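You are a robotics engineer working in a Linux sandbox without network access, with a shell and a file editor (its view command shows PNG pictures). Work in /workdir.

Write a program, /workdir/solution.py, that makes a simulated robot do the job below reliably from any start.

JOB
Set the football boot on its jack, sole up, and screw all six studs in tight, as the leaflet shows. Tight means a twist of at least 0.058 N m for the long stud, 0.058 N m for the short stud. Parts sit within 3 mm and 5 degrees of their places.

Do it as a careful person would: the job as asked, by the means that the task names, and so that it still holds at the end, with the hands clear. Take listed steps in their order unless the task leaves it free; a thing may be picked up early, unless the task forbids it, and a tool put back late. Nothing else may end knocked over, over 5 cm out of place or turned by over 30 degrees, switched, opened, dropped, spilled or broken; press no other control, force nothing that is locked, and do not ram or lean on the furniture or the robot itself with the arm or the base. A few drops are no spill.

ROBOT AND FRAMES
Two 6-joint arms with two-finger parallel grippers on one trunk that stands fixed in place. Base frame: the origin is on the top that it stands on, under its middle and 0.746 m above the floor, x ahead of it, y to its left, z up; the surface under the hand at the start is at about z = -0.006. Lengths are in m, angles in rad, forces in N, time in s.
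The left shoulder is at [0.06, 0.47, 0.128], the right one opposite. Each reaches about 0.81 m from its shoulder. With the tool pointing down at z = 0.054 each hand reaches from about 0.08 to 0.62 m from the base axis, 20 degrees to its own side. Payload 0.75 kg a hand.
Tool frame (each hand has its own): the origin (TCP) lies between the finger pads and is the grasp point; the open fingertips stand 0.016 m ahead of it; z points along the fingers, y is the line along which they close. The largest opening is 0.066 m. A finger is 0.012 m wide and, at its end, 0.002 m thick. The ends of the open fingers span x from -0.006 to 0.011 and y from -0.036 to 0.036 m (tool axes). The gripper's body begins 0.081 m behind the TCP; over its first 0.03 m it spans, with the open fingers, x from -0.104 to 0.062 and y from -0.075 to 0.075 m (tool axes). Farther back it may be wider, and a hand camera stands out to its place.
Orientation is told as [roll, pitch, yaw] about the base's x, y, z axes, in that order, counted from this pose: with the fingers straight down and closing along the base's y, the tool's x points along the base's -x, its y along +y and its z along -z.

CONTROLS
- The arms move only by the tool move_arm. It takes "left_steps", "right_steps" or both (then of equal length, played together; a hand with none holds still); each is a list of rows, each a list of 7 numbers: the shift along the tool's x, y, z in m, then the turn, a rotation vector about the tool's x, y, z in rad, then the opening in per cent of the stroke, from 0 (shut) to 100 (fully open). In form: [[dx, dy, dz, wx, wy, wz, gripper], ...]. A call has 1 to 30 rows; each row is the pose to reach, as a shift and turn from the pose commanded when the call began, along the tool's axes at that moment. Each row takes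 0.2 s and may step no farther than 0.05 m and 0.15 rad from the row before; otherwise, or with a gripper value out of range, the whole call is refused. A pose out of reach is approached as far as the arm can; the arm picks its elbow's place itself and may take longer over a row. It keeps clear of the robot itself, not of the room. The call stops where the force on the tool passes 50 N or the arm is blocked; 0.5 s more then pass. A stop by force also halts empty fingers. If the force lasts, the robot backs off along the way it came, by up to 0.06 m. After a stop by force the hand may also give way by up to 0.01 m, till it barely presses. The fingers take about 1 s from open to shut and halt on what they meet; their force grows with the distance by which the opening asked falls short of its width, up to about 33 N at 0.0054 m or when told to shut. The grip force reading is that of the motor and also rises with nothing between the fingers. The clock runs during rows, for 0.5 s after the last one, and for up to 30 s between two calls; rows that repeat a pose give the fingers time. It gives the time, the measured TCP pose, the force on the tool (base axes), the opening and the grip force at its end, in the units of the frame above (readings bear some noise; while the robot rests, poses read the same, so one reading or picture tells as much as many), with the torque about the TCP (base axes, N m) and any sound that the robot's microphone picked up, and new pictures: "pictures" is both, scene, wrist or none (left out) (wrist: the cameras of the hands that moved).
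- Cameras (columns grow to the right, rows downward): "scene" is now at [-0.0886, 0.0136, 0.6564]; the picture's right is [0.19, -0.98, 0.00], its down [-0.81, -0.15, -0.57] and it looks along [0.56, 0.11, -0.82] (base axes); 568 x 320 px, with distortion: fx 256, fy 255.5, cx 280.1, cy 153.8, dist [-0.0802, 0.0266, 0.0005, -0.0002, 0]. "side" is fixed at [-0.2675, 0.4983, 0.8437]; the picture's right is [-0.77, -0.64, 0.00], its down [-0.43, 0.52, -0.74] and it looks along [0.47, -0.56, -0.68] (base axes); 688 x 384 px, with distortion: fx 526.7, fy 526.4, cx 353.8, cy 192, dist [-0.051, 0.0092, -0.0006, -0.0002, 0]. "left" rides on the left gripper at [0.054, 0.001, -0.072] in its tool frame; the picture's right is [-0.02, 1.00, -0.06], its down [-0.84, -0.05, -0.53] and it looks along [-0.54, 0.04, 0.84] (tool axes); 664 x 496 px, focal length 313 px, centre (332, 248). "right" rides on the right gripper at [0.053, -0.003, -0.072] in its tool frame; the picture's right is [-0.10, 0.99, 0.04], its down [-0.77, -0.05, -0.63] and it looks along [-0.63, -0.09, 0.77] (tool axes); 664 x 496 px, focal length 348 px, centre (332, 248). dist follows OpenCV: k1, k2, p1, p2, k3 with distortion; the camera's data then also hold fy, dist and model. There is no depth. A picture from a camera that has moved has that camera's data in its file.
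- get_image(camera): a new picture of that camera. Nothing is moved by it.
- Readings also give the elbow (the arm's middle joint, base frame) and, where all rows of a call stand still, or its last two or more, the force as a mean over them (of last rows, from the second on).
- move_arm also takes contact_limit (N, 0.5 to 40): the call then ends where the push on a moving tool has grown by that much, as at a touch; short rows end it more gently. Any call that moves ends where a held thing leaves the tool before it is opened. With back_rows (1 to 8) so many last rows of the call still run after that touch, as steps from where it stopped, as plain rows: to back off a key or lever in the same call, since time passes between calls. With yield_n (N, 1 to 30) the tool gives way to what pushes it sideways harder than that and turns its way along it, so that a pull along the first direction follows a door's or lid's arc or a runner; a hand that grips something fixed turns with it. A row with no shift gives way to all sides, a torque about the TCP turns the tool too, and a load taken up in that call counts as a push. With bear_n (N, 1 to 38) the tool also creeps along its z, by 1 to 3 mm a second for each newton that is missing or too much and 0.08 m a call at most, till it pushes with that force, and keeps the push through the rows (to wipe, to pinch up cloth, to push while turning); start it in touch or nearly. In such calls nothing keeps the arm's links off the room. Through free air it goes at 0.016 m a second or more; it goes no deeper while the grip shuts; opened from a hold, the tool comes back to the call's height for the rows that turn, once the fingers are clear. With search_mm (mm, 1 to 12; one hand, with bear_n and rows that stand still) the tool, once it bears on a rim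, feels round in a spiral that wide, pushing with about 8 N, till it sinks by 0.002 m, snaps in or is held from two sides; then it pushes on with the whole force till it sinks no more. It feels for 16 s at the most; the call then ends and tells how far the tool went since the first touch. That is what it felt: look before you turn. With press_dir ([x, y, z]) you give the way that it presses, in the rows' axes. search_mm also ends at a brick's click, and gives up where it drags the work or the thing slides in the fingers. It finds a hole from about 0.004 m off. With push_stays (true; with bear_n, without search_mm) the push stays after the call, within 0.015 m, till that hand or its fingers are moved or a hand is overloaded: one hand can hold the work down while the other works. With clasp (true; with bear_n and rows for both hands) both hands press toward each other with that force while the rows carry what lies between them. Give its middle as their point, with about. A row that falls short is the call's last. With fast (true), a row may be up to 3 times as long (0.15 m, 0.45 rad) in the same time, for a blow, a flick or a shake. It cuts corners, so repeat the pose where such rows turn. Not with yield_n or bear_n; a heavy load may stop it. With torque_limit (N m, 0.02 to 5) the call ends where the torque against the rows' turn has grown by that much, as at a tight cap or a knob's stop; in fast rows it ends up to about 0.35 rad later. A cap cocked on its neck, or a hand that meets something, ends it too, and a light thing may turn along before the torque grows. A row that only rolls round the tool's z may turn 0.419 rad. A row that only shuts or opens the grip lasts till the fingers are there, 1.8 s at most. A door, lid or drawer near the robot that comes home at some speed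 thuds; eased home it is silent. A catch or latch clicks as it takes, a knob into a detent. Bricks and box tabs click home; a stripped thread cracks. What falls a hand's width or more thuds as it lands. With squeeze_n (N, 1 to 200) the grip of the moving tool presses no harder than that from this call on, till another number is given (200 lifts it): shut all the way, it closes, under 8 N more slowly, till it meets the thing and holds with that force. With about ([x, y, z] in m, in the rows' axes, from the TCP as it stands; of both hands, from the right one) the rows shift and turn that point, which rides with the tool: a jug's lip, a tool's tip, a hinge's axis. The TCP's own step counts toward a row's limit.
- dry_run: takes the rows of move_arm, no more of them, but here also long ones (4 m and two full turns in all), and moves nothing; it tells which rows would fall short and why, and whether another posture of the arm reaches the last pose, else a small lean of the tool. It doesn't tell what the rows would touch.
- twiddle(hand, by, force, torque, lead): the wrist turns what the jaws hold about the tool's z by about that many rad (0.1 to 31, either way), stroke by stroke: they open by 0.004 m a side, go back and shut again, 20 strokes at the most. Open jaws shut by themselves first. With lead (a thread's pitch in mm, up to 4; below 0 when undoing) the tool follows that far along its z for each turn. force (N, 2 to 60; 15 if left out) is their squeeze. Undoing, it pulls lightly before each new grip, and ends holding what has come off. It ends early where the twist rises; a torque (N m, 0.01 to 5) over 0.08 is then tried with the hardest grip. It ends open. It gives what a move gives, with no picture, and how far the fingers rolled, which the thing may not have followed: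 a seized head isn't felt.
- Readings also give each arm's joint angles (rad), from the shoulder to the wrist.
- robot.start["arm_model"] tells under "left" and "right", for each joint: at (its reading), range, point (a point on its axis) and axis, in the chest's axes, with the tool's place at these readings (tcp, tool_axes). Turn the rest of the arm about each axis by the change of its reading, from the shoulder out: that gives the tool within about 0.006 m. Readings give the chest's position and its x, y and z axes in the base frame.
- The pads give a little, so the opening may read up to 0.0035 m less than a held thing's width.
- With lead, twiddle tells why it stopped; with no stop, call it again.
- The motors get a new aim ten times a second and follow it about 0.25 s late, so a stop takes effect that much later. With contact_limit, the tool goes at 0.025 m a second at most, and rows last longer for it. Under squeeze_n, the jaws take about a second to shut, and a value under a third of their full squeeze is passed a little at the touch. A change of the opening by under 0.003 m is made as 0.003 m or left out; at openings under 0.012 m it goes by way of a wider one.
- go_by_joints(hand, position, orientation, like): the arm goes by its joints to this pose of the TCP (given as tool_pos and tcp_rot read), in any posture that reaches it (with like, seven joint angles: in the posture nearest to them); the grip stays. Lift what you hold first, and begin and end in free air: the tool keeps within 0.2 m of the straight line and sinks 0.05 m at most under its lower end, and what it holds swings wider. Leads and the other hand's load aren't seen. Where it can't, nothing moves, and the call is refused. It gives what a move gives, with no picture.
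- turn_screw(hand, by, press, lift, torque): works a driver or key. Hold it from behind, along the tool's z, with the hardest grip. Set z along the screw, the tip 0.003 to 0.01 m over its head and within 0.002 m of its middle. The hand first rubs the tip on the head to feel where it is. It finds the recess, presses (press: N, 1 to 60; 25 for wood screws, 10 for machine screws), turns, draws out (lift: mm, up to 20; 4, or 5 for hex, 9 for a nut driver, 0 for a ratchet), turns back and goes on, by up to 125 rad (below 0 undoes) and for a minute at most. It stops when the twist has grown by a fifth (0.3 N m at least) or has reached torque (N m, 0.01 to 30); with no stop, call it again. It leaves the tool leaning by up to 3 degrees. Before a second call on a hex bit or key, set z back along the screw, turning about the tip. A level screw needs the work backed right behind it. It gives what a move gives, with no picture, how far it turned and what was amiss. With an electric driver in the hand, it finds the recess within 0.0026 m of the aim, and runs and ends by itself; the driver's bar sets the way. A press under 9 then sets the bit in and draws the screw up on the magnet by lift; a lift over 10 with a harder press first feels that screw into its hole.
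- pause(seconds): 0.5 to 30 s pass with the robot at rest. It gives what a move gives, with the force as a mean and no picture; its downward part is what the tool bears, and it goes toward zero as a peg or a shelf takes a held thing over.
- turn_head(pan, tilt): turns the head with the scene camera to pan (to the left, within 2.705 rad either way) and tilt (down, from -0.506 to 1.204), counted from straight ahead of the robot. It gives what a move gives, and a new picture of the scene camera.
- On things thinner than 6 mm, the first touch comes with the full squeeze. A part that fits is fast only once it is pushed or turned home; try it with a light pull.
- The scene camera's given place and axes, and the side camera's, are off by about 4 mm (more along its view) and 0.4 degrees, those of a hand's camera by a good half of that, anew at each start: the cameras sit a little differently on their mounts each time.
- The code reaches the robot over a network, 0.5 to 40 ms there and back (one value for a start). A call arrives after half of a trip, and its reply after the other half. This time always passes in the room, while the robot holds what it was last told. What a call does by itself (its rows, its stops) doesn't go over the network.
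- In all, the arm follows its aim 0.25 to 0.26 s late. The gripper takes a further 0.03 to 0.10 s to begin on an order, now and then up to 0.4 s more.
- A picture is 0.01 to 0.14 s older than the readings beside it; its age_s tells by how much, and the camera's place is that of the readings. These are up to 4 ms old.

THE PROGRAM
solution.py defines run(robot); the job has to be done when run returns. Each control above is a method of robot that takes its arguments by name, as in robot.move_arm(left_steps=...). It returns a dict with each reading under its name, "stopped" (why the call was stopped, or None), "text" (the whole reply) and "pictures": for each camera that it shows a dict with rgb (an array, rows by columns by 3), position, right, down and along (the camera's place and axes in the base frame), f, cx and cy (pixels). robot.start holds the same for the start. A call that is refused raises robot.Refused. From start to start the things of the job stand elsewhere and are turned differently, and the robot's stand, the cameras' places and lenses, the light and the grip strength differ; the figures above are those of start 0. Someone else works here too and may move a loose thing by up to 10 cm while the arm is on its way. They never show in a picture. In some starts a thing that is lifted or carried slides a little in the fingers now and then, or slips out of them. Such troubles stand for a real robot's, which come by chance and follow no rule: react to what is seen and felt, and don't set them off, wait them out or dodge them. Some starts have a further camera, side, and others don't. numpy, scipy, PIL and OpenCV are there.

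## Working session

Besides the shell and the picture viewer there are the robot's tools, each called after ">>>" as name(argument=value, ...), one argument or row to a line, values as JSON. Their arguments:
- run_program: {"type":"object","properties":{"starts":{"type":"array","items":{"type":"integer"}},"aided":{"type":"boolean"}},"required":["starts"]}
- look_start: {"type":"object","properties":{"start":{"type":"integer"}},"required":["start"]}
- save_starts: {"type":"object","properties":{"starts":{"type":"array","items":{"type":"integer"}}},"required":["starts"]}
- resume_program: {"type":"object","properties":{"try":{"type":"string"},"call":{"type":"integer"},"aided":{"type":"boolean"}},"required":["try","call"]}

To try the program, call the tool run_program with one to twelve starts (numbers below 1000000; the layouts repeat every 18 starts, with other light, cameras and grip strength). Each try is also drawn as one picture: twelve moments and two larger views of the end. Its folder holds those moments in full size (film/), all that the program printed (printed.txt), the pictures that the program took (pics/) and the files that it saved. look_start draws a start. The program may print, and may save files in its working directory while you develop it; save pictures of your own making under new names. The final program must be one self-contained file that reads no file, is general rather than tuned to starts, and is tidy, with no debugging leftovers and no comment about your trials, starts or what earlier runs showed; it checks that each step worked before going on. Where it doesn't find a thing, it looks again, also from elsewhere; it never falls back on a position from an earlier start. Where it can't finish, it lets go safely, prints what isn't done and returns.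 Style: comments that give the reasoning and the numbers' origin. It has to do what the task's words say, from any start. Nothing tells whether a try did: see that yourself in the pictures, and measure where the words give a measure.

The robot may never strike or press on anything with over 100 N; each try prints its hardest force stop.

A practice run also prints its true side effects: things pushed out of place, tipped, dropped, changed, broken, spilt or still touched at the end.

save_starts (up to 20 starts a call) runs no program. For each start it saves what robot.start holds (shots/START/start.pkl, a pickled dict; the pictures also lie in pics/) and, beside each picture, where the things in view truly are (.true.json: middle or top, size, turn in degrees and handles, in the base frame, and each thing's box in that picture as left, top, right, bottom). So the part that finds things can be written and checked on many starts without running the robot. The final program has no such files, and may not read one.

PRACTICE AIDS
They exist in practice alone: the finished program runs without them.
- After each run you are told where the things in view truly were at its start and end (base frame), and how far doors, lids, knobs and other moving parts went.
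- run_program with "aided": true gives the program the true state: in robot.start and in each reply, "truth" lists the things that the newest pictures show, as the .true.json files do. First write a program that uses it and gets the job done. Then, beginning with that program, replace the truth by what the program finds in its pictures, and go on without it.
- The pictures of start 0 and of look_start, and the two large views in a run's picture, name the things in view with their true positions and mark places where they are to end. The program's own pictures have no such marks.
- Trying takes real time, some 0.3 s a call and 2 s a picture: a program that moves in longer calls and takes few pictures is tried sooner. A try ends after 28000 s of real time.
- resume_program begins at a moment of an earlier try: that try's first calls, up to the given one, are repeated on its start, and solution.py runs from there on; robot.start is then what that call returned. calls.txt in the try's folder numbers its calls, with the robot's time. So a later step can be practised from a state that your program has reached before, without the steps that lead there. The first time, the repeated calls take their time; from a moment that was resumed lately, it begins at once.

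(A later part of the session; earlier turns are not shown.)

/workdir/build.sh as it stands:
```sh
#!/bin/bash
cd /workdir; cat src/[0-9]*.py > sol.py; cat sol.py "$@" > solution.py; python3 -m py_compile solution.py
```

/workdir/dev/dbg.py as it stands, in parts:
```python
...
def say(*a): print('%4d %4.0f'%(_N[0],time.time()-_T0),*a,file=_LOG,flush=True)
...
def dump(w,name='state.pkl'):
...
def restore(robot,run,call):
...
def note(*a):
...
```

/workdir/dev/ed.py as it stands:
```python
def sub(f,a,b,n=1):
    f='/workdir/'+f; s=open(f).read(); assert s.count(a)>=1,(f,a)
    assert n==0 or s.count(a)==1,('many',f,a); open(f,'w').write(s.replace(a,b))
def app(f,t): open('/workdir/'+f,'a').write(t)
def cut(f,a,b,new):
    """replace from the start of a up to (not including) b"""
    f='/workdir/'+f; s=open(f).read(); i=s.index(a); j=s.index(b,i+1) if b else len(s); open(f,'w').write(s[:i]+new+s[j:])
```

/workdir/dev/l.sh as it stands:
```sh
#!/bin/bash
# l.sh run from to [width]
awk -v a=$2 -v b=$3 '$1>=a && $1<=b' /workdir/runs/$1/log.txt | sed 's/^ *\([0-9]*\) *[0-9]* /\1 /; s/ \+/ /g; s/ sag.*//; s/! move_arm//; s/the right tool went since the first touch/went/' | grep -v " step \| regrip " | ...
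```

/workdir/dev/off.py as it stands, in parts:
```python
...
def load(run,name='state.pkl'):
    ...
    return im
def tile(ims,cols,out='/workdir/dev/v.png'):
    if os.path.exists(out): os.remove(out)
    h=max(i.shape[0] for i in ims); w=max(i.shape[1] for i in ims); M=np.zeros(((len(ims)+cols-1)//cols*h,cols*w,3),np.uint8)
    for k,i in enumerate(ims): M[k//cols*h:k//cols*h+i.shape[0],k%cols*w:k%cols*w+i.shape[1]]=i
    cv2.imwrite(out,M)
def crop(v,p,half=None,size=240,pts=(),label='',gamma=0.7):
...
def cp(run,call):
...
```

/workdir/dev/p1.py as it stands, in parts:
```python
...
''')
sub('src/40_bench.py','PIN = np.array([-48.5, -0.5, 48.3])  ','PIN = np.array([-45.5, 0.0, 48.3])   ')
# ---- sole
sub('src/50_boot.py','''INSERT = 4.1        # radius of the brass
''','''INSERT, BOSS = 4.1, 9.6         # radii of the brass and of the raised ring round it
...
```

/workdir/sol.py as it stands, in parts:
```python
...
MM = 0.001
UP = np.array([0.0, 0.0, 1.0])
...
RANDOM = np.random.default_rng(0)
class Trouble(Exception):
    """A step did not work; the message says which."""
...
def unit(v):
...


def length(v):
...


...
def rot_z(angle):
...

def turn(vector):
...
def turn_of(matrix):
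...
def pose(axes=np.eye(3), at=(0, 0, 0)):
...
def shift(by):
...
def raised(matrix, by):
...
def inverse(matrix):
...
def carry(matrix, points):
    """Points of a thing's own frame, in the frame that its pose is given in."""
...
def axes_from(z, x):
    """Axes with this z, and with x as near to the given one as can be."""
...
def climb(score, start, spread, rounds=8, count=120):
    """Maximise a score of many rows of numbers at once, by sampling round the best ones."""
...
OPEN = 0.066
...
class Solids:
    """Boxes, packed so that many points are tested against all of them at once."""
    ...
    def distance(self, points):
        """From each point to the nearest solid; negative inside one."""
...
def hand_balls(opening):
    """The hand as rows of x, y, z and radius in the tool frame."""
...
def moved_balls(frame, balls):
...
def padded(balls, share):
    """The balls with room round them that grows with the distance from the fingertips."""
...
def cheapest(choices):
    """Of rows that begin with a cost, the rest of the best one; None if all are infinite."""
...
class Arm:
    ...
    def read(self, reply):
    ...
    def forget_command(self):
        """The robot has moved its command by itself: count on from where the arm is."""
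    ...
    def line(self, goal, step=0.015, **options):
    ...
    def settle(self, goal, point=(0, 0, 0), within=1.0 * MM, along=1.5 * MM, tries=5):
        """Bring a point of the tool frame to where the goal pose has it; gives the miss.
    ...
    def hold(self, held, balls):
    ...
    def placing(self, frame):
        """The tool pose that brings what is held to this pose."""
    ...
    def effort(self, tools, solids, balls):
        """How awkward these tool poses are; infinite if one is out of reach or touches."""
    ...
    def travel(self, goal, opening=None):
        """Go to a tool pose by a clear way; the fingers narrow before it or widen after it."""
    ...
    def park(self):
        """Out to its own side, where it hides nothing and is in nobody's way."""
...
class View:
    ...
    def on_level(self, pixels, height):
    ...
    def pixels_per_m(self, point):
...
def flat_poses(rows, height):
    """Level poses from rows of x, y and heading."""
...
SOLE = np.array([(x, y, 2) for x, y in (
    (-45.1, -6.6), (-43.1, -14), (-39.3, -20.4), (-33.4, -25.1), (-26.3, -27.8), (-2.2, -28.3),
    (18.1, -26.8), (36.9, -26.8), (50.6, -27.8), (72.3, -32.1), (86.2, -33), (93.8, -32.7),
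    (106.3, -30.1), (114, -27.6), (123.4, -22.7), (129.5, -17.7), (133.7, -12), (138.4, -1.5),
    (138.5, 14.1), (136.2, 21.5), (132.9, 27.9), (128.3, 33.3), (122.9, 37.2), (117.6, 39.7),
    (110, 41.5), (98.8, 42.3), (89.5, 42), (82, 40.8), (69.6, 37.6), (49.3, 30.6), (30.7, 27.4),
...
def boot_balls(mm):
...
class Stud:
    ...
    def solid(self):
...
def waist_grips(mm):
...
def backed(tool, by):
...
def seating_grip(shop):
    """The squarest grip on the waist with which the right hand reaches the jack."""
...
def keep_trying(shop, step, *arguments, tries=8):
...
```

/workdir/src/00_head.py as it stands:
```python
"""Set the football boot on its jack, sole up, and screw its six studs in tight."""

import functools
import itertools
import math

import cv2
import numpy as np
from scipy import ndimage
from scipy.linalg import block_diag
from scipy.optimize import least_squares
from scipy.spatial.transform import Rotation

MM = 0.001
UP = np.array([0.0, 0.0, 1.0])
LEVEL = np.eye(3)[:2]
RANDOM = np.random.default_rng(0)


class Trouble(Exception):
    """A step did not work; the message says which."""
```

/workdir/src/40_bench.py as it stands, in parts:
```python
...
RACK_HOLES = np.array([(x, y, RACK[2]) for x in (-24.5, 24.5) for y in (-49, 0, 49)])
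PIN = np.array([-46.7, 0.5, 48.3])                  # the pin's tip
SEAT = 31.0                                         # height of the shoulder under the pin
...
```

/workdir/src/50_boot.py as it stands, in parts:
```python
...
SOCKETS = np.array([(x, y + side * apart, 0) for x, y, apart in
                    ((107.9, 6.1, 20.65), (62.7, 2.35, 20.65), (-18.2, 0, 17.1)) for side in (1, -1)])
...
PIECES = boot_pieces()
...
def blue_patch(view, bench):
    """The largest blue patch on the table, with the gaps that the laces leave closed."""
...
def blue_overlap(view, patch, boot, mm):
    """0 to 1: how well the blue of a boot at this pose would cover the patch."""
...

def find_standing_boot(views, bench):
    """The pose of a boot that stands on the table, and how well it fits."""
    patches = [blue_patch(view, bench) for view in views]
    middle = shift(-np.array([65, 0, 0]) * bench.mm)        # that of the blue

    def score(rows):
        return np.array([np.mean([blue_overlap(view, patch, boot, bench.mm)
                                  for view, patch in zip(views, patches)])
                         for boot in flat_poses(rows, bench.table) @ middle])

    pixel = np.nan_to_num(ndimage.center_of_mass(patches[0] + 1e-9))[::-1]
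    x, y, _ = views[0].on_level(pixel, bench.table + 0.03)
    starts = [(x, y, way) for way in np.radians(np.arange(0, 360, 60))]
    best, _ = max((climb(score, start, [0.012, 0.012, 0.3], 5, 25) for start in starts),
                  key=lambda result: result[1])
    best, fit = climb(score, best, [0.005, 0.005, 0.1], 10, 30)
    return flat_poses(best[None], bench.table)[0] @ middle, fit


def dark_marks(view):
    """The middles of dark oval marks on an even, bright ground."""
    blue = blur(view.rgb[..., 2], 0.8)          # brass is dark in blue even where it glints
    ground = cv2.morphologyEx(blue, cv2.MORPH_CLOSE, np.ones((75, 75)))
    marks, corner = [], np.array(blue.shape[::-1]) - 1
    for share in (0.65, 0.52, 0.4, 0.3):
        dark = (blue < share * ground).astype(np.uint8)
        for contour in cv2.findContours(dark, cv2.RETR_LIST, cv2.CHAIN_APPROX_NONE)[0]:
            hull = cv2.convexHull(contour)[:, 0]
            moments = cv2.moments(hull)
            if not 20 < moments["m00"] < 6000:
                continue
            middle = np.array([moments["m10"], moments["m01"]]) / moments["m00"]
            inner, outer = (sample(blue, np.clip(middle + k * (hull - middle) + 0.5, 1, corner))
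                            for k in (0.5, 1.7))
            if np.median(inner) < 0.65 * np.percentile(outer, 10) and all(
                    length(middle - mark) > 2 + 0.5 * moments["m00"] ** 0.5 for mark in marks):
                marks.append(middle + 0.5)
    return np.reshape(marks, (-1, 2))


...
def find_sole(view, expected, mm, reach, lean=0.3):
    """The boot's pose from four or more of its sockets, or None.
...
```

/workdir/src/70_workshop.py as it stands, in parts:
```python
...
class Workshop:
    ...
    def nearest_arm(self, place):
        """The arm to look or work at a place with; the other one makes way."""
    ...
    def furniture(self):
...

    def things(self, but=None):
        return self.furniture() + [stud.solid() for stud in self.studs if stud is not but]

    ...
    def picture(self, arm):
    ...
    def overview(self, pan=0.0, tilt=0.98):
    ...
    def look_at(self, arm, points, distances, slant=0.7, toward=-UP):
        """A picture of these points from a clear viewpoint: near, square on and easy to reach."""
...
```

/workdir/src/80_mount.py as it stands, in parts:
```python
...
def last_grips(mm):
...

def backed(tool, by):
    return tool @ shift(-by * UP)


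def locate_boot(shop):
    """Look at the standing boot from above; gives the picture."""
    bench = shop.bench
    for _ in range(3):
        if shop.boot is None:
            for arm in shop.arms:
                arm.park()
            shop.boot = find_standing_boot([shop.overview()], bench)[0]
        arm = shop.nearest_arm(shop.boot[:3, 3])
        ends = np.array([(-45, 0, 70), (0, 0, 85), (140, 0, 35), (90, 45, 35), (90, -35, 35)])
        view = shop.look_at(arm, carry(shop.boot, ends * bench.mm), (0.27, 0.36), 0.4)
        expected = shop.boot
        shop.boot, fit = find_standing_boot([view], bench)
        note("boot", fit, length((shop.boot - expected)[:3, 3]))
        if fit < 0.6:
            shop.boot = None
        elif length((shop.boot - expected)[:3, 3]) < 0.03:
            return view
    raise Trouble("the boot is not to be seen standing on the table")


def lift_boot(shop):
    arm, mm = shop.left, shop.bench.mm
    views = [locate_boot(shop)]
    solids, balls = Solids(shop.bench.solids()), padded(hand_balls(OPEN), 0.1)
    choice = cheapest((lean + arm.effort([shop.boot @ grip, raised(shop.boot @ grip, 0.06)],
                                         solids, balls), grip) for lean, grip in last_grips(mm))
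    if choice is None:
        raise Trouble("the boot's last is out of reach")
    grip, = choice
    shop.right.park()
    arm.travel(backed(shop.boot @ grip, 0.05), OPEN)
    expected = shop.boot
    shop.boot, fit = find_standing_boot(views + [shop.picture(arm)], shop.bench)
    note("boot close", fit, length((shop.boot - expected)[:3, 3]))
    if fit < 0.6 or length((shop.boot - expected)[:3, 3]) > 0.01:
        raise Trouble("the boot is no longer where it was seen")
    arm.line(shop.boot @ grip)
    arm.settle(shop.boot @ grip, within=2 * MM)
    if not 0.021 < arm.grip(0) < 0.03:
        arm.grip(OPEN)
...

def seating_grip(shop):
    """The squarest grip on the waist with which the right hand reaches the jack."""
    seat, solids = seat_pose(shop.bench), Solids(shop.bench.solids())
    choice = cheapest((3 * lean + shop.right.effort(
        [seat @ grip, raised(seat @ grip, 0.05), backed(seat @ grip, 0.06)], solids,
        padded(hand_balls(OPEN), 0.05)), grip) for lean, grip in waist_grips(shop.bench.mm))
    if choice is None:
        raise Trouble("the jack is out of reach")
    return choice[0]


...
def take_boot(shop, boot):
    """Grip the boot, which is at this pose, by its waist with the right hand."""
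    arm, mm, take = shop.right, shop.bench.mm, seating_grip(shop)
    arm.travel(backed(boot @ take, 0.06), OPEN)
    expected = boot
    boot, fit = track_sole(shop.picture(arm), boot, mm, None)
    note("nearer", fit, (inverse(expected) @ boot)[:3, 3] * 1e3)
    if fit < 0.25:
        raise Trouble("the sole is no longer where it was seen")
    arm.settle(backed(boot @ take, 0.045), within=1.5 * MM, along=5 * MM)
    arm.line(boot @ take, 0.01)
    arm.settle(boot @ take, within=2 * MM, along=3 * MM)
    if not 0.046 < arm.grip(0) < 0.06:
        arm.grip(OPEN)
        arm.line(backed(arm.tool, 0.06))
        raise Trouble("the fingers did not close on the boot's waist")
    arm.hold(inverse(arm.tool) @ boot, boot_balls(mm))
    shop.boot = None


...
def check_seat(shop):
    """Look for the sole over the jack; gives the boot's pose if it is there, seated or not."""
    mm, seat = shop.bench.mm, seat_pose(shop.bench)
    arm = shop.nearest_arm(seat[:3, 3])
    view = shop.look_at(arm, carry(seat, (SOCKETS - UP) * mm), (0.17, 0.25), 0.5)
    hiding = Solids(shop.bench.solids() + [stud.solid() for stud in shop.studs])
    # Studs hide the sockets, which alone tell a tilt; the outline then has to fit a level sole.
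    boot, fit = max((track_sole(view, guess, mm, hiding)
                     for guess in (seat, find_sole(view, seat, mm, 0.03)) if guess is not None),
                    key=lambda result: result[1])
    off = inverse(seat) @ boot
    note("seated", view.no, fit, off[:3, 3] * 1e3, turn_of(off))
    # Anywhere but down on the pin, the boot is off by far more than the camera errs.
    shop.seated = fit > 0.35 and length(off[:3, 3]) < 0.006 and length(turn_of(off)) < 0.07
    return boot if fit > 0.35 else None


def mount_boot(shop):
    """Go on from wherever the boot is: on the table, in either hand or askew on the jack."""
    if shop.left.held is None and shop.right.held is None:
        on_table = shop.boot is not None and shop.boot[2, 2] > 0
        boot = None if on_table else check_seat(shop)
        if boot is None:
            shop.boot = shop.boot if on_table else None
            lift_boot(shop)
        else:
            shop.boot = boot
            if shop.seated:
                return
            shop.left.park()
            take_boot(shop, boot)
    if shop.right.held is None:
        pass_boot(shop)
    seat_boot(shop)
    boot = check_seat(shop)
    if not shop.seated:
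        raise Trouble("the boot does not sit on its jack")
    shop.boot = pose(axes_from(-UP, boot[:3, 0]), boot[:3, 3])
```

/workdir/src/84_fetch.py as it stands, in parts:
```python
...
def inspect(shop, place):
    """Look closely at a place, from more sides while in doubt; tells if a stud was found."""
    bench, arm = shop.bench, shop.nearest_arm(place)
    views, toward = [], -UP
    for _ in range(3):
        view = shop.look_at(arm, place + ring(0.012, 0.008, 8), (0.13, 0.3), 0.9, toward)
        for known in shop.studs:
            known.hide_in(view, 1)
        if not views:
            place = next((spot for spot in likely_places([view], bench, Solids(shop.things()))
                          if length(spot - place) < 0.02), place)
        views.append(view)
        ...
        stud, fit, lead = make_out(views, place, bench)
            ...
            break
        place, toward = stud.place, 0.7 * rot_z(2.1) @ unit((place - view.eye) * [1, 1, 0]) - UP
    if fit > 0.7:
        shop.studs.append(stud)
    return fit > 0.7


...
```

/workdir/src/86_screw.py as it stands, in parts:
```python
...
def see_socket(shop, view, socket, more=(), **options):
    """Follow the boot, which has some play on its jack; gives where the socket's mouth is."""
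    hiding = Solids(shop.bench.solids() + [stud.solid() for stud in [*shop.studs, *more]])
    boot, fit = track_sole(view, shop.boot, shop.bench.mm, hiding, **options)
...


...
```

```bash
cd /workdir && cat > /tmp/e.py <<'E'
import sys; sys.path.insert(0,'/workdir/dev')
from ed import *
sub('src/84_fetch.py','''    if fit > 0.7:
        shop.studs.append(stud)
    return fit > 0.7
''','''    found = fit > 0.7 and all(length(stud.place - known.place) > 0.012 for known in shop.studs)
    shop.studs += [stud] if found else []
    return found
''')
cut('src/50_boot.py','def find_standing_boot','def dark_marks','''def find_boot(views, bench):
    """The boot's pose from the shape of its blue, and how well that fits."""
    patches = [blue_patch(view, bench) for view in views]
    middle = np.array([65, 0, 30]) * bench.mm       # that of the blue

    def placed(row):
        return pose(Rotation.from_euler("xyz", row[3:]).as_matrix(), row[:3]) @ shift(-middle)

    def score(rows):
        return np.array([np.mean([blue_overlap(view, patch, placed(row), bench.mm)
                                  for view, patch in zip(views, patches)]) for row in rows])

    def best_of(rolls, spread, kept):
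        starts = [(*place, roll, 0, way) for roll in rolls for way in np.radians(np.arange(0, 360, 60))]
        rough = sorted((climb(score, start, spread, 5, 25) for start in starts), key=itemgetter(1))
        return max((climb(score, row, 0.4 * spread, 10, 30 * kept) for row, _ in rough[-kept:]),
                   key=itemgetter(1))

    pixel = np.nan_to_num(ndimage.center_of_mass(patches[0] + 1e-9))[::-1]
    place = views[0].on_level(pixel, bench.table + middle[2])
    row, fit = best_of([0], np.array([0.012, 0.012, 0, 0, 0, 0.3]), 1)
    if fit < 0.75:      # a boot that stands on its sole fits by 0.8 to 0.97, so it may have fallen
        fallen, better = best_of([0, 1.8, -1.8, math.pi], np.array([0.012] * 3 + [0.3, 0.2, 0.3]), 3)
        if better > fit + 0.1:
            row, fit = fallen, better
    return placed(row), fit


''')
sub('src/00_head.py','import math\n','import math\nfrom operator import itemgetter\n')
for f in ('70_workshop','80_mount'): sub('src/%s.py'%f,'find_standing_boot','find_boot',0)
import glob,re
for f in glob.glob('/workdir/src/*.py'):
    s=open(f).read(); t=re.sub(r'key=lambda (\w+): \1\[(\d)\]([,)])',r'key=itemgetter(\2)\3',s)
    if t!=s: open(f,'w').write(t)
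E
python3 /tmp/e.py; ./build.sh dev/dbg.py; grep -n "find_standing" src/*; grep " boot 0" runs/030_start47/log.txt | sed -n 2,4p; cd dev; cat > t41.py <<'E'
from off import *
import time
ims=[]
for run,lo in (('030_start38',137),('030_start47',500)):
    w,V,S=load(run); B=[v for v in V if v.call>lo and any(n[0]=='boot' for n in v.note)]; print([v.no for v in B][:6])
    ref=None
    for views in ([B[0]],[V[B[0].no-1]],[B[1]],[B[2]],[B[0],V[B[0].no-1]],[B[1],B[2]],[B[3],V[B[0].no-1]]):
        t=time.time(); b,fit=find_boot(views,w.bench); s=find_sole(views[0],b,w.bench.mm,.03) if views[0].arm else None
        if ref is None: ref=b if s is None else s; print(ref)
        print([v.no for v in views],'%.2f %.0fs'%(fit,time.time()-t),(carry(inverse(ref)@b,[.065,0,.03])-[.065,0,.03])*1e3,turn_of(inverse(ref)@b),s is not None and ((carry(inverse(ref)@s,[.065,0,.03])-[.065,0,.03])*1e3,turn_of(inverse(ref)@s)))
    for v in (B[0],B[1],V[B[0].no-1]): ims.append(crop(v,carry(ref,[.045,0,.03]),.11*v.pixels_per_m(ref[:3,3]),330,[carry(ref,PIECES[1][:,:24].reshape(-1,3)*w.bench.mm),carry(ref,SOCKETS*w.bench.mm)]))
tile(ims,3)
E
python3 t41.py
```

```text
 529  887 boot 0.547 0.051
 533  895 boot 0.588 0.050
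 537  903 boot 0.556 0.049
[39, 41, 43, 46, 48, 50]
[[ 0.98  0.21  0.02  0.09]
 [ 0.02 -0.19  0.98 -0.01]
 [ 0.21 -0.96 -0.19  0.03]
 [ 0.    0.    0.    1.  ]]
[39] 0.93 2s [-0.  0. -0.] [0. 0. 0.] False
[38] 0.83 2s [ 6.65 23.04 19.31] [ 0.31 -0.01  0.3 ] False
[41] 0.92 2s [-4.06 -0.96  1.41] [ 0.02 -0.   -0.12] False
[43] 0.92 2s [-2.02  3.27  1.57] [ 0.04  0.   -0.06] False
[39, 38] 0.85 4s [ 5.99  0.85 -2.38] [-0.08 -0.    0.26] False
[41, 43] 0.93 4s [-0.2  -7.73 -0.56] [-0.01  0.01 -0.11] False
[46, 38] 0.86 4s [ 7.32 -9.65 -2.92] [-0.09 -0.02  0.2 ] False
[76, 78, 80, 83, 85, 87]
[[-0.91  0.02 -0.42  0.18]
 [-0.4   0.22  0.89  0.03]
 [ 0.11  0.97 -0.19  0.02]
 [ 0.    0.    0.    1.  ]]
[76] 0.94 2s [-0.  0. -0.] [0. 0. 0.] False
[75] 0.95 2s [-0.95 -5.42 -3.  ] [ 0.02 -0.01 -0.09] False
[78] 0.92 2s [-1.63 -2.06  1.88] [-0.06  0.    0.02] False
[80] 0.94 2s [ 2.64  3.66 -3.47] [ 0.05  0.01 -0.02] False
[76, 75] 0.91 4s [ 1.95  0.13 -1.9 ] [ 0.02 -0.01 -0.07] False
[78, 80] 0.93 4s [ 0.37 -4.06  0.72] [-0.01 -0.01 -0.04] False
[83, 75] 0.93 4s [ 6.23  5.97 -5.99] [ 0.09 -0.   -0.09] False
```

View /workdir/dev/v.png

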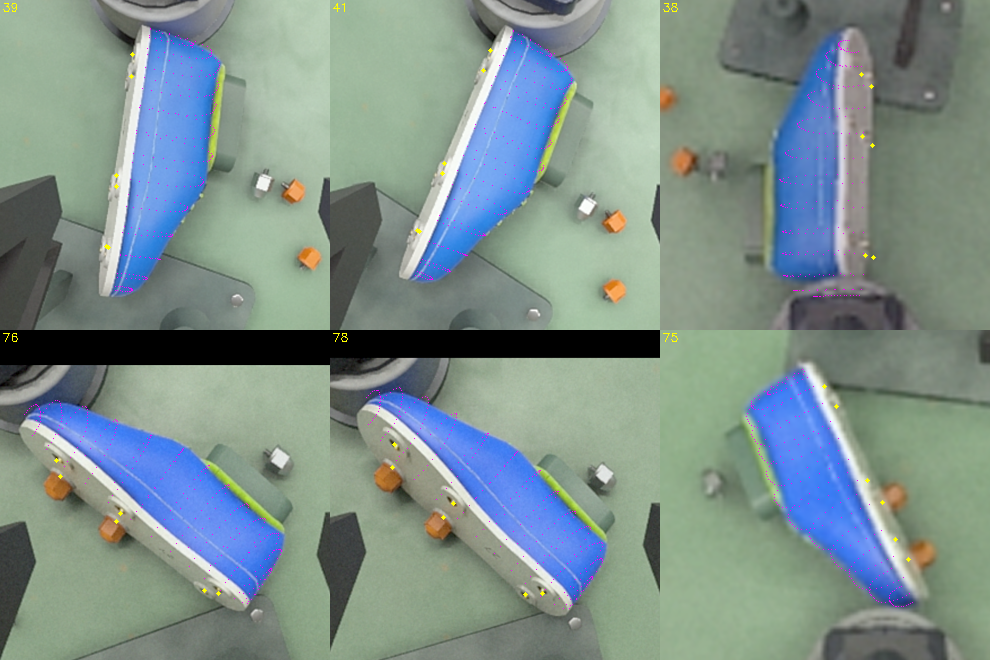

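```bash
cd /workdir; cd dev; cat > t42.py <<'E'
from off import *
from scipy.spatial.distance import cdist
mm=MM
for lean in (0,.25,.5,.75):
  for flip in (0,math.pi):
    out=[]
    for side in (1,):
        g=pose(axes_from([-math.sin(lean),side*math.cos(lean),0],[1,0,0])@rot_z(flip),np.array([68,3,27])*mm)@shift((8*mm-0.016)*UP)
        A=moved_balls(g,hand_balls(OPEN))
        for l,t in waist_grips(mm):
            d=1
            for b in (0,.03,.06):
                B=moved_balls(backed(t,b),hand_balls(OPEN)); d=min(d,(cdist(A[:,:3],B[:,:3])-A[:,3:]-B[:,3]).min())
            out.append(d*1e3)
    print(lean,round(flip),np.round(out[::2]),np.round(out[1::2]))
print(waist_grips(mm)[0])
import glob
for d in sorted(glob.glob('../runs/030_*')):
    run=d.split('/')[-1]; call=[l.split()[3] for l in open(d+'/log.txt') if 'surveyed' in l][0]
    w=cp(run,int(call)); g=seating_grip(w); print(g[0,2].round(2),np.sign(g[0,0]),end='; ')
E
python3 t42.py
```

```text
0 0 [-13.  -5.  -5.  -5.  -5.  -3.] [-13.  -5.  -5.  -4.  -6.  -2.]
0 3 [-13.  -5.  -6.  -5.  -5.  -3.] [-13.  -5.  -5.  -4.  -5.  -2.]
0.25 0 [-15.  -5.  -3.  -2.  -2.   3.] [-15.  -5.  -3.  -2.  -2.   3.]
0.25 3 [-15.  -5.  -3.  -2.  -2.   4.] [-15.  -5.  -4.  -2.  -2.   3.]
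0.5 0 [-15.  -4.  -4.   3.  10.  17.] [-15.  -4.  -5.   2.   9.  16.]
0.5 3 [-15.  -5.  -6.   1.  10.  16.] [-15.  -5.  -6.   0.   9.  16.]
0.75 0 [-13.  -7.  -4.   7.  18.  27.] [-13.  -9.  -6.   4.  18.  26.]
0.75 3 [-13.  -5.  -3.   7.  18.  24.] [-13.  -9.  -6.   4.  17.  24.]
(0.6816387600233341, array([[ 0.73,  0.  , -0.68,  0.01],
       [ 0.  ,  1.  ,  0.  ,  0.  ],
       [ 0.68,  0.  ,  0.73,  0.02],
       [ 0.  ,  0.  ,  0.  ,  1.  ]]))
0.0 1.0; -0.43 1.0; 0.0 1.0; 0.0 1.0; -0.15 1.0; -0.3 1.0; 0.0 1.0; 0.0 1.0; -0.3 1.0; 0.0 1.0; 0.0 1.0; -0.15 1.0; 
```

```bash
cd /workdir && cat > /tmp/e.py <<'E'
import sys; sys.path.insert(0,'/workdir/dev')
from ed import *
sub('src/80_mount.py','def backed(','''def instep_grips(mm):
    """From sole to instep, as near the boot's middle as the opening allows."""
    return [(abs(lean), pose(axes_from(side * rot_z(lean)[:, 1], [way, 0, 0]), np.array([68, 3, 28]) * mm)
             @ shift((10 * mm - 0.016) * UP))
            for side, way, lean in itertools.product((1, -1), (1, -1), np.linspace(-0.6, 0.6, 7))]


def backed(''')
cut('src/80_mount.py','def locate_boot','def seating_grip','''def locate_boot(shop):
    """Look at the boot from above; gives the picture."""
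    bench = shop.bench
    for _ in range(3):
        if shop.boot is None:
            for arm in shop.arms:
                arm.park()
            shop.boot = find_boot([shop.overview()], bench)[0]
        arm = shop.nearest_arm(shop.boot[:3, 3])
        ends = np.array([(-45, 0, 70), (0, 0, 85), (140, 0, 35), (90, 45, 35), (90, -35, 35)])
        view = shop.look_at(arm, carry(shop.boot, ends * bench.mm), (0.27, 0.36), 0.4)
        expected = shop.boot
        shop.boot, fit = find_boot([view], bench)
        note("boot", fit, length((shop.boot - expected)[:3, 3]), shop.boot[2, :3])
        if fit < 0.7:
            shop.boot = None
        elif length((shop.boot - expected)[:3, 3]) < 0.03:
            return view
    raise Trouble("the boot is not to be seen")


def grasp_boot(shop, view, arms, grips, width):
    """Lift the boot, just seen in this picture, by the easiest of these grips; gives the arm."""
    solids, balls = Solids(shop.things(boot=False)), padded(hand_balls(OPEN), 0.1)
    choice = cheapest((lean + arm.effort([shop.boot @ grip, backed(shop.boot @ grip, 0.06),
                                          raised(shop.boot @ grip, 0.06)], solids, balls), arm, grip)
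                      for lean, grip in grips for arm in arms)
    if choice is None:
        raise Trouble("the boot lies where the fingers cannot get round it")
    arm, grip = choice
    arm.other.park()
    arm.travel(backed(shop.boot @ grip, 0.06), OPEN)
    expected = shop.boot @ grip
    shop.boot, fit = find_boot([view, shop.picture(arm)], shop.bench)
    note("boot close", fit, (shop.boot @ grip - expected)[:3, 3] * 1e3, shop.boot[2, :3])
    if fit < 0.65 or length((shop.boot @ grip - expected)[:3, 3]) > 0.012:
        raise Trouble("the boot is no longer where it was seen")
    arm.settle(backed(shop.boot @ grip, 0.045), within=2 * MM, along=5 * MM)
    arm.line(shop.boot @ grip, 0.01)
    arm.settle(shop.boot @ grip, within=2 * MM)
    if abs(arm.grip(0) - width) > 0.006:
        arm.grip(OPEN)
        arm.line(backed(arm.tool, 0.06))
        raise Trouble("the fingers did not close on the boot")
    note("grasped", arm)
    arm.hold(inverse(arm.tool) @ shop.boot, boot_balls(shop.bench.mm))
    shop.boot = None
    arm.line(raised(arm.tool, 0.05), 0.008)
    return arm


def stand_boot_up(shop, view):
    """Take a boot that lies on its side and set it down on the far edge of its sole, 27 degrees
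    short of upright: the hand then clears the table, and the boot rights itself up to 40."""
    bench, mm = shop.bench, shop.bench.mm
    arm = grasp_boot(shop, view, shop.arms, instep_grips(mm), 53 * mm)
    solids, hand = Solids(shop.things()), hand_balls(OPEN) + [0, 0, 0, 2 * MM]
    side = np.sign(arm.held[2, 1])
    edge = np.array([68, 3 + 34 * side, 0]) * mm
    tipped = pose(turn([-0.47 * side, 0, 0]), edge + 3 * MM * UP) @ shift(-edge)
    around = (SOLE + 22 * unit(SOLE - [45, 0, 2]) + 4 * UP) * mm
    choices = []
    for boot in flat_poses(RANDOM.uniform([0.1, -0.15, 0], [0.45, 0.45, 7], (3000, 3)), bench.table):
        tool = arm.placing(boot @ tipped)
        cost = arm.effort([tool, raised(tool, 0.04), backed(tool, 0.06)], solids, hand)
        if cost < math.inf and solids.distance(carry(boot, np.linspace(around, 0.006 * UP, 8))).min() > 0:
            cost += min(shop.left.effort([boot @ grip], solids, hand) for _, grip in last_grips(mm)[:2])
            choices.append((cost + length(tool - arm.tool) / 3, boot, tool))
    choice = cheapest(choices)
    if choice is None:
        raise Trouble("there is no free place to stand the boot")
    boot, tool = choice
    arm.travel(raised(tool, 0.04))
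    arm.line(tool, 0.005, free=False)
    arm.grip(OPEN)
    shop.boot = boot
    arm.line(backed(tool, 0.06), 0.005)


def lift_boot(shop):
    """Get the boot into one of the hands, however it rests."""
    view = locate_boot(shop)
    if abs(shop.boot[2, 2]) < 0.7:
        stand_boot_up(shop, view)
        view = locate_boot(shop)
    if shop.boot[2, 2] < -0.7:
        take_boot(shop, shop.boot)
    else:
        grasp_boot(shop, view, [shop.left], last_grips(shop.bench.mm), 26 * shop.bench.mm)


''')
cut('src/80_mount.py','def mount_boot','    if shop.right.held is None:\n        pass_boot','''def mount_boot(shop):
    """Go on from wherever the boot is: on the table, in either hand or askew on the jack."""
    if shop.left.held is None and shop.right.held is None:
        on_table = shop.boot is not None and shop.boot[2, 2] > -0.7
        boot = None if on_table else check_seat(shop)
        if boot is None:
            shop.boot = shop.boot if on_table else None
            lift_boot(shop)
        else:
            shop.boot = boot
            if shop.seated:
                return
            take_boot(shop, boot)
''')
sub('src/80_mount.py','''    arm.travel(backed(boot @ take, 0.06), OPEN)
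    expected''','''    if shop.left.held is None:
        shop.left.park()
    arm.travel(backed(boot @ take, 0.06), OPEN)
    expected''')
sub('src/70_workshop.py','''    def things(self, but=None):
        return self.furniture() + [stud.solid() for stud in self.studs if stud is not but]''','''    def things(self, but=None, boot=True):
        return ((self.furniture() if boot else self.bench.solids())
                + [stud.solid() for stud in self.studs if stud is not but])''')
sub('src/80_mount.py','Solids(shop.bench.solids() + [stud.solid() for stud in shop.studs])','Solids(shop.things(boot=False))')
sub('src/86_screw.py','Solids(shop.bench.solids() + [stud.solid() for stud in [*shop.studs, *more]])','Solids(shop.things(boot=False) + [stud.solid() for stud in more])')
E
python3 /tmp/e.py; ./build.sh dev/dbg.py; cat dev/e20.py; ls runs/030_start38/*.pkl
```

```text
def run(robot):
    w=restore(robot,'027_start14',849); w.leads=[]; w.blanks=[]
    try: work(w)
    except Exception: say(traceback.format_exc()); print(traceback.format_exc()[-300:])
    dump(w)
runs/030_start38/cp61.pkl
runs/030_start38/cp97.pkl
runs/030_start38/state.pkl
```

```bash
cd /workdir && cat > /tmp/e.py <<'E'
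import sys; sys.path.insert(0,'/workdir/dev')
from ed import *
cut('src/80_mount.py','def stand_boot_up','    solids, hand = Solids(shop.things()), hand_balls(OPEN) + [0, 0, 0, 2 * MM]','''def stand_boot_up(shop, arm):
    """Set a boot that is held by its instep down on the far edge of its sole, 27 degrees short
    of upright: the hand then clears the table, and the boot rights itself from up to 40."""
    bench, mm = shop.bench, shop.bench.mm
''')
sub('src/80_mount.py','''        stand_boot_up(shop, view)
''','''        stand_boot_up(shop, grasp_boot(shop, view, shop.arms, instep_grips(mm), 53 * mm))
''')
sub('src/80_mount.py','''    view = locate_boot(shop)
    if abs(''','''    view, mm = locate_boot(shop), shop.bench.mm
    if abs(''')
sub('src/80_mount.py','last_grips(shop.bench.mm), 26 * shop.bench.mm)','last_grips(mm), 26 * mm)')
sub('src/80_mount.py','''    if shop.left.held is None and shop.right.held is None:
''','''    for arm in shop.arms:
        if arm.held is not None and abs(arm.held[1, 2]) > 0.7:      # by the instep
            stand_boot_up(shop, arm)
    if shop.left.held is None and shop.right.held is None:
''')
E
python3 /tmp/e.py; cat > dev/e21.py <<'E'
def run(robot):
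    w=restore(robot,'030_start38',97); _N[0]=137; w.boot=None; w.right.opening=0; w.left.opening=OPEN
    for a in w.arms: a.forget_command()
    try: keep_trying(w,mount_boot,tries=3)
    except Exception: say(traceback.format_exc()); print(traceback.format_exc()[-300:])
    dump(w)
E
./build.sh dev/dbg.py dev/e21.py
```

```text
(no output)
```

>>> resume_program(
  try="030_start38",
  call=137,
  aided=true,
)

```text
start 38: the program ran to its end; ended at 544 s after 69 calls; force stops 0; side effects: none; picture: runs/031_start38/film.png
truly, at the start (base frame, m): football boot middle [0.244, 0.239, 0.035], turned 150.0 degrees; long stud middle [0.143, 0.042, 0.003], turned 59.0 degrees; long stud middle [0.261, -0.28, 0.003], turned 76.0 degrees; short stud middle [0.107, -0.066, 0.003], turned -162.0 degrees; short stud middle [0.322, -0.028, 0.003], turned 168.0 degrees; short stud middle [0.294, -0.166, 0.003], turned 3.0 degrees; short stud middle [0.144, -0.25, 0.003], turned 143.0 degrees; leaflet middle [0.486, -0.096, 0.128], turned -107.0 degrees
truly, at the end (base frame, m): football boot middle [0.246, 0.003, 0.065], turned -103.0 degrees; long stud middle [0.138, 0.092, 0.003], turned -101.0 degrees; long stud middle [0.261, -0.28, 0.003], turned 76.0 degrees; short stud middle [0.193, 0.137, 0.003], turned 150.0 degrees; short stud middle [0.141, 0.115, 0.003], turned 149.0 degrees; short stud middle [0.294, -0.166, 0.003], turned 3.0 degrees; short stud middle [0.144, -0.25, 0.003], turned 143.0 degrees; leaflet middle [0.486, -0.096, 0.128], turned -107.0 degrees
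```

```bash
cd /workdir && dev/l.sh 031_start38 0 999 170 | head -40
```

```text
97 restored left [1281.09 -862.69 282.89 -126.37 118.78 -198.81]
97 restored right [ 1204.81 1109.6 -1019.46 -12.41 -58.96 -170.35]
142 seated 0 0.057 [-2.44 4.81 1.13] [0. 0. 0.02]
146 boot 0.926 0.013 [ 0.13 -0.97 -0.18]
149 boot close 0.916 [-5.69 2.47 1.9 ] [ 0.25 -0.96 -0.14]
155 TROUBLE the fingers did not close on the boot
157 boot 0.935 0.010 [ 0.14 -0.96 -0.22]
159 boot close 0.913 [ 6.11 -3.29 6.43] [ 0. -0.91 -0.42]
166 grasped w56.8 g31 F[1. 5.2 0.8] T[ 0.08 0.08 -0.09]
174 boot 0.942 0.008 [0. 0. 1.]
176 boot close 0.868 [-0.26 0.05 0. ] [0. 0. 1.]
179 grasped w24.7 g33 F[ 3.4 1.1 -0.6] T[-0.12 -0.03 -0.12]
184 passing [ 3.64 -1.97 2.42] [-0.01 0. 0.01]
186 nearer 0.659 [-0.65 -1.17 0.06]
194 held 0.370 [-0.55 0.16 0.47] [ 0.01 -0. -0. ]
197 held 0.372 [ 1.2 0.1 -3.19] [ 0.02 -0.06 0. ]
199 held 0.369 [-0.43 -0.2 -0.08] [ 0. -0. 0.]
201  ['went: [0.0008, -0.0016, -0.0003]']
202 held 0.371 [-0.14 -0.02 -0.29] [0. 0.05 0. ]
202 searched [ 2.07 -1.09 0.39] [-0.28 0.48 1.21]
206 seated 14 0.706 [ 1.81 -0.73 0.15] [0. 0. 0.01]
```

```bash
cd /workdir && cat > /tmp/e.py <<'E'
import sys; sys.path.insert(0,'/workdir/dev')
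from ed import *
sub('src/80_mount.py','np.array([68, 3, 28])','np.array([72, 3, 27])')
sub('src/80_mount.py','np.array([68, 3 + 34','np.array([72, 3 + 34')
sub('src/80_mount.py','53 * mm))','54 * mm))')
sub('src/80_mount.py','width) > 0.006:','width) > 0.007:')
sub('src/40_bench.py','[-46.7, 0.5, 48.3]','[-46.7, 1.0, 48.3]')
E
python3 /tmp/e.py; ./build.sh dev/dbg.py
```

```text
(no output)
```

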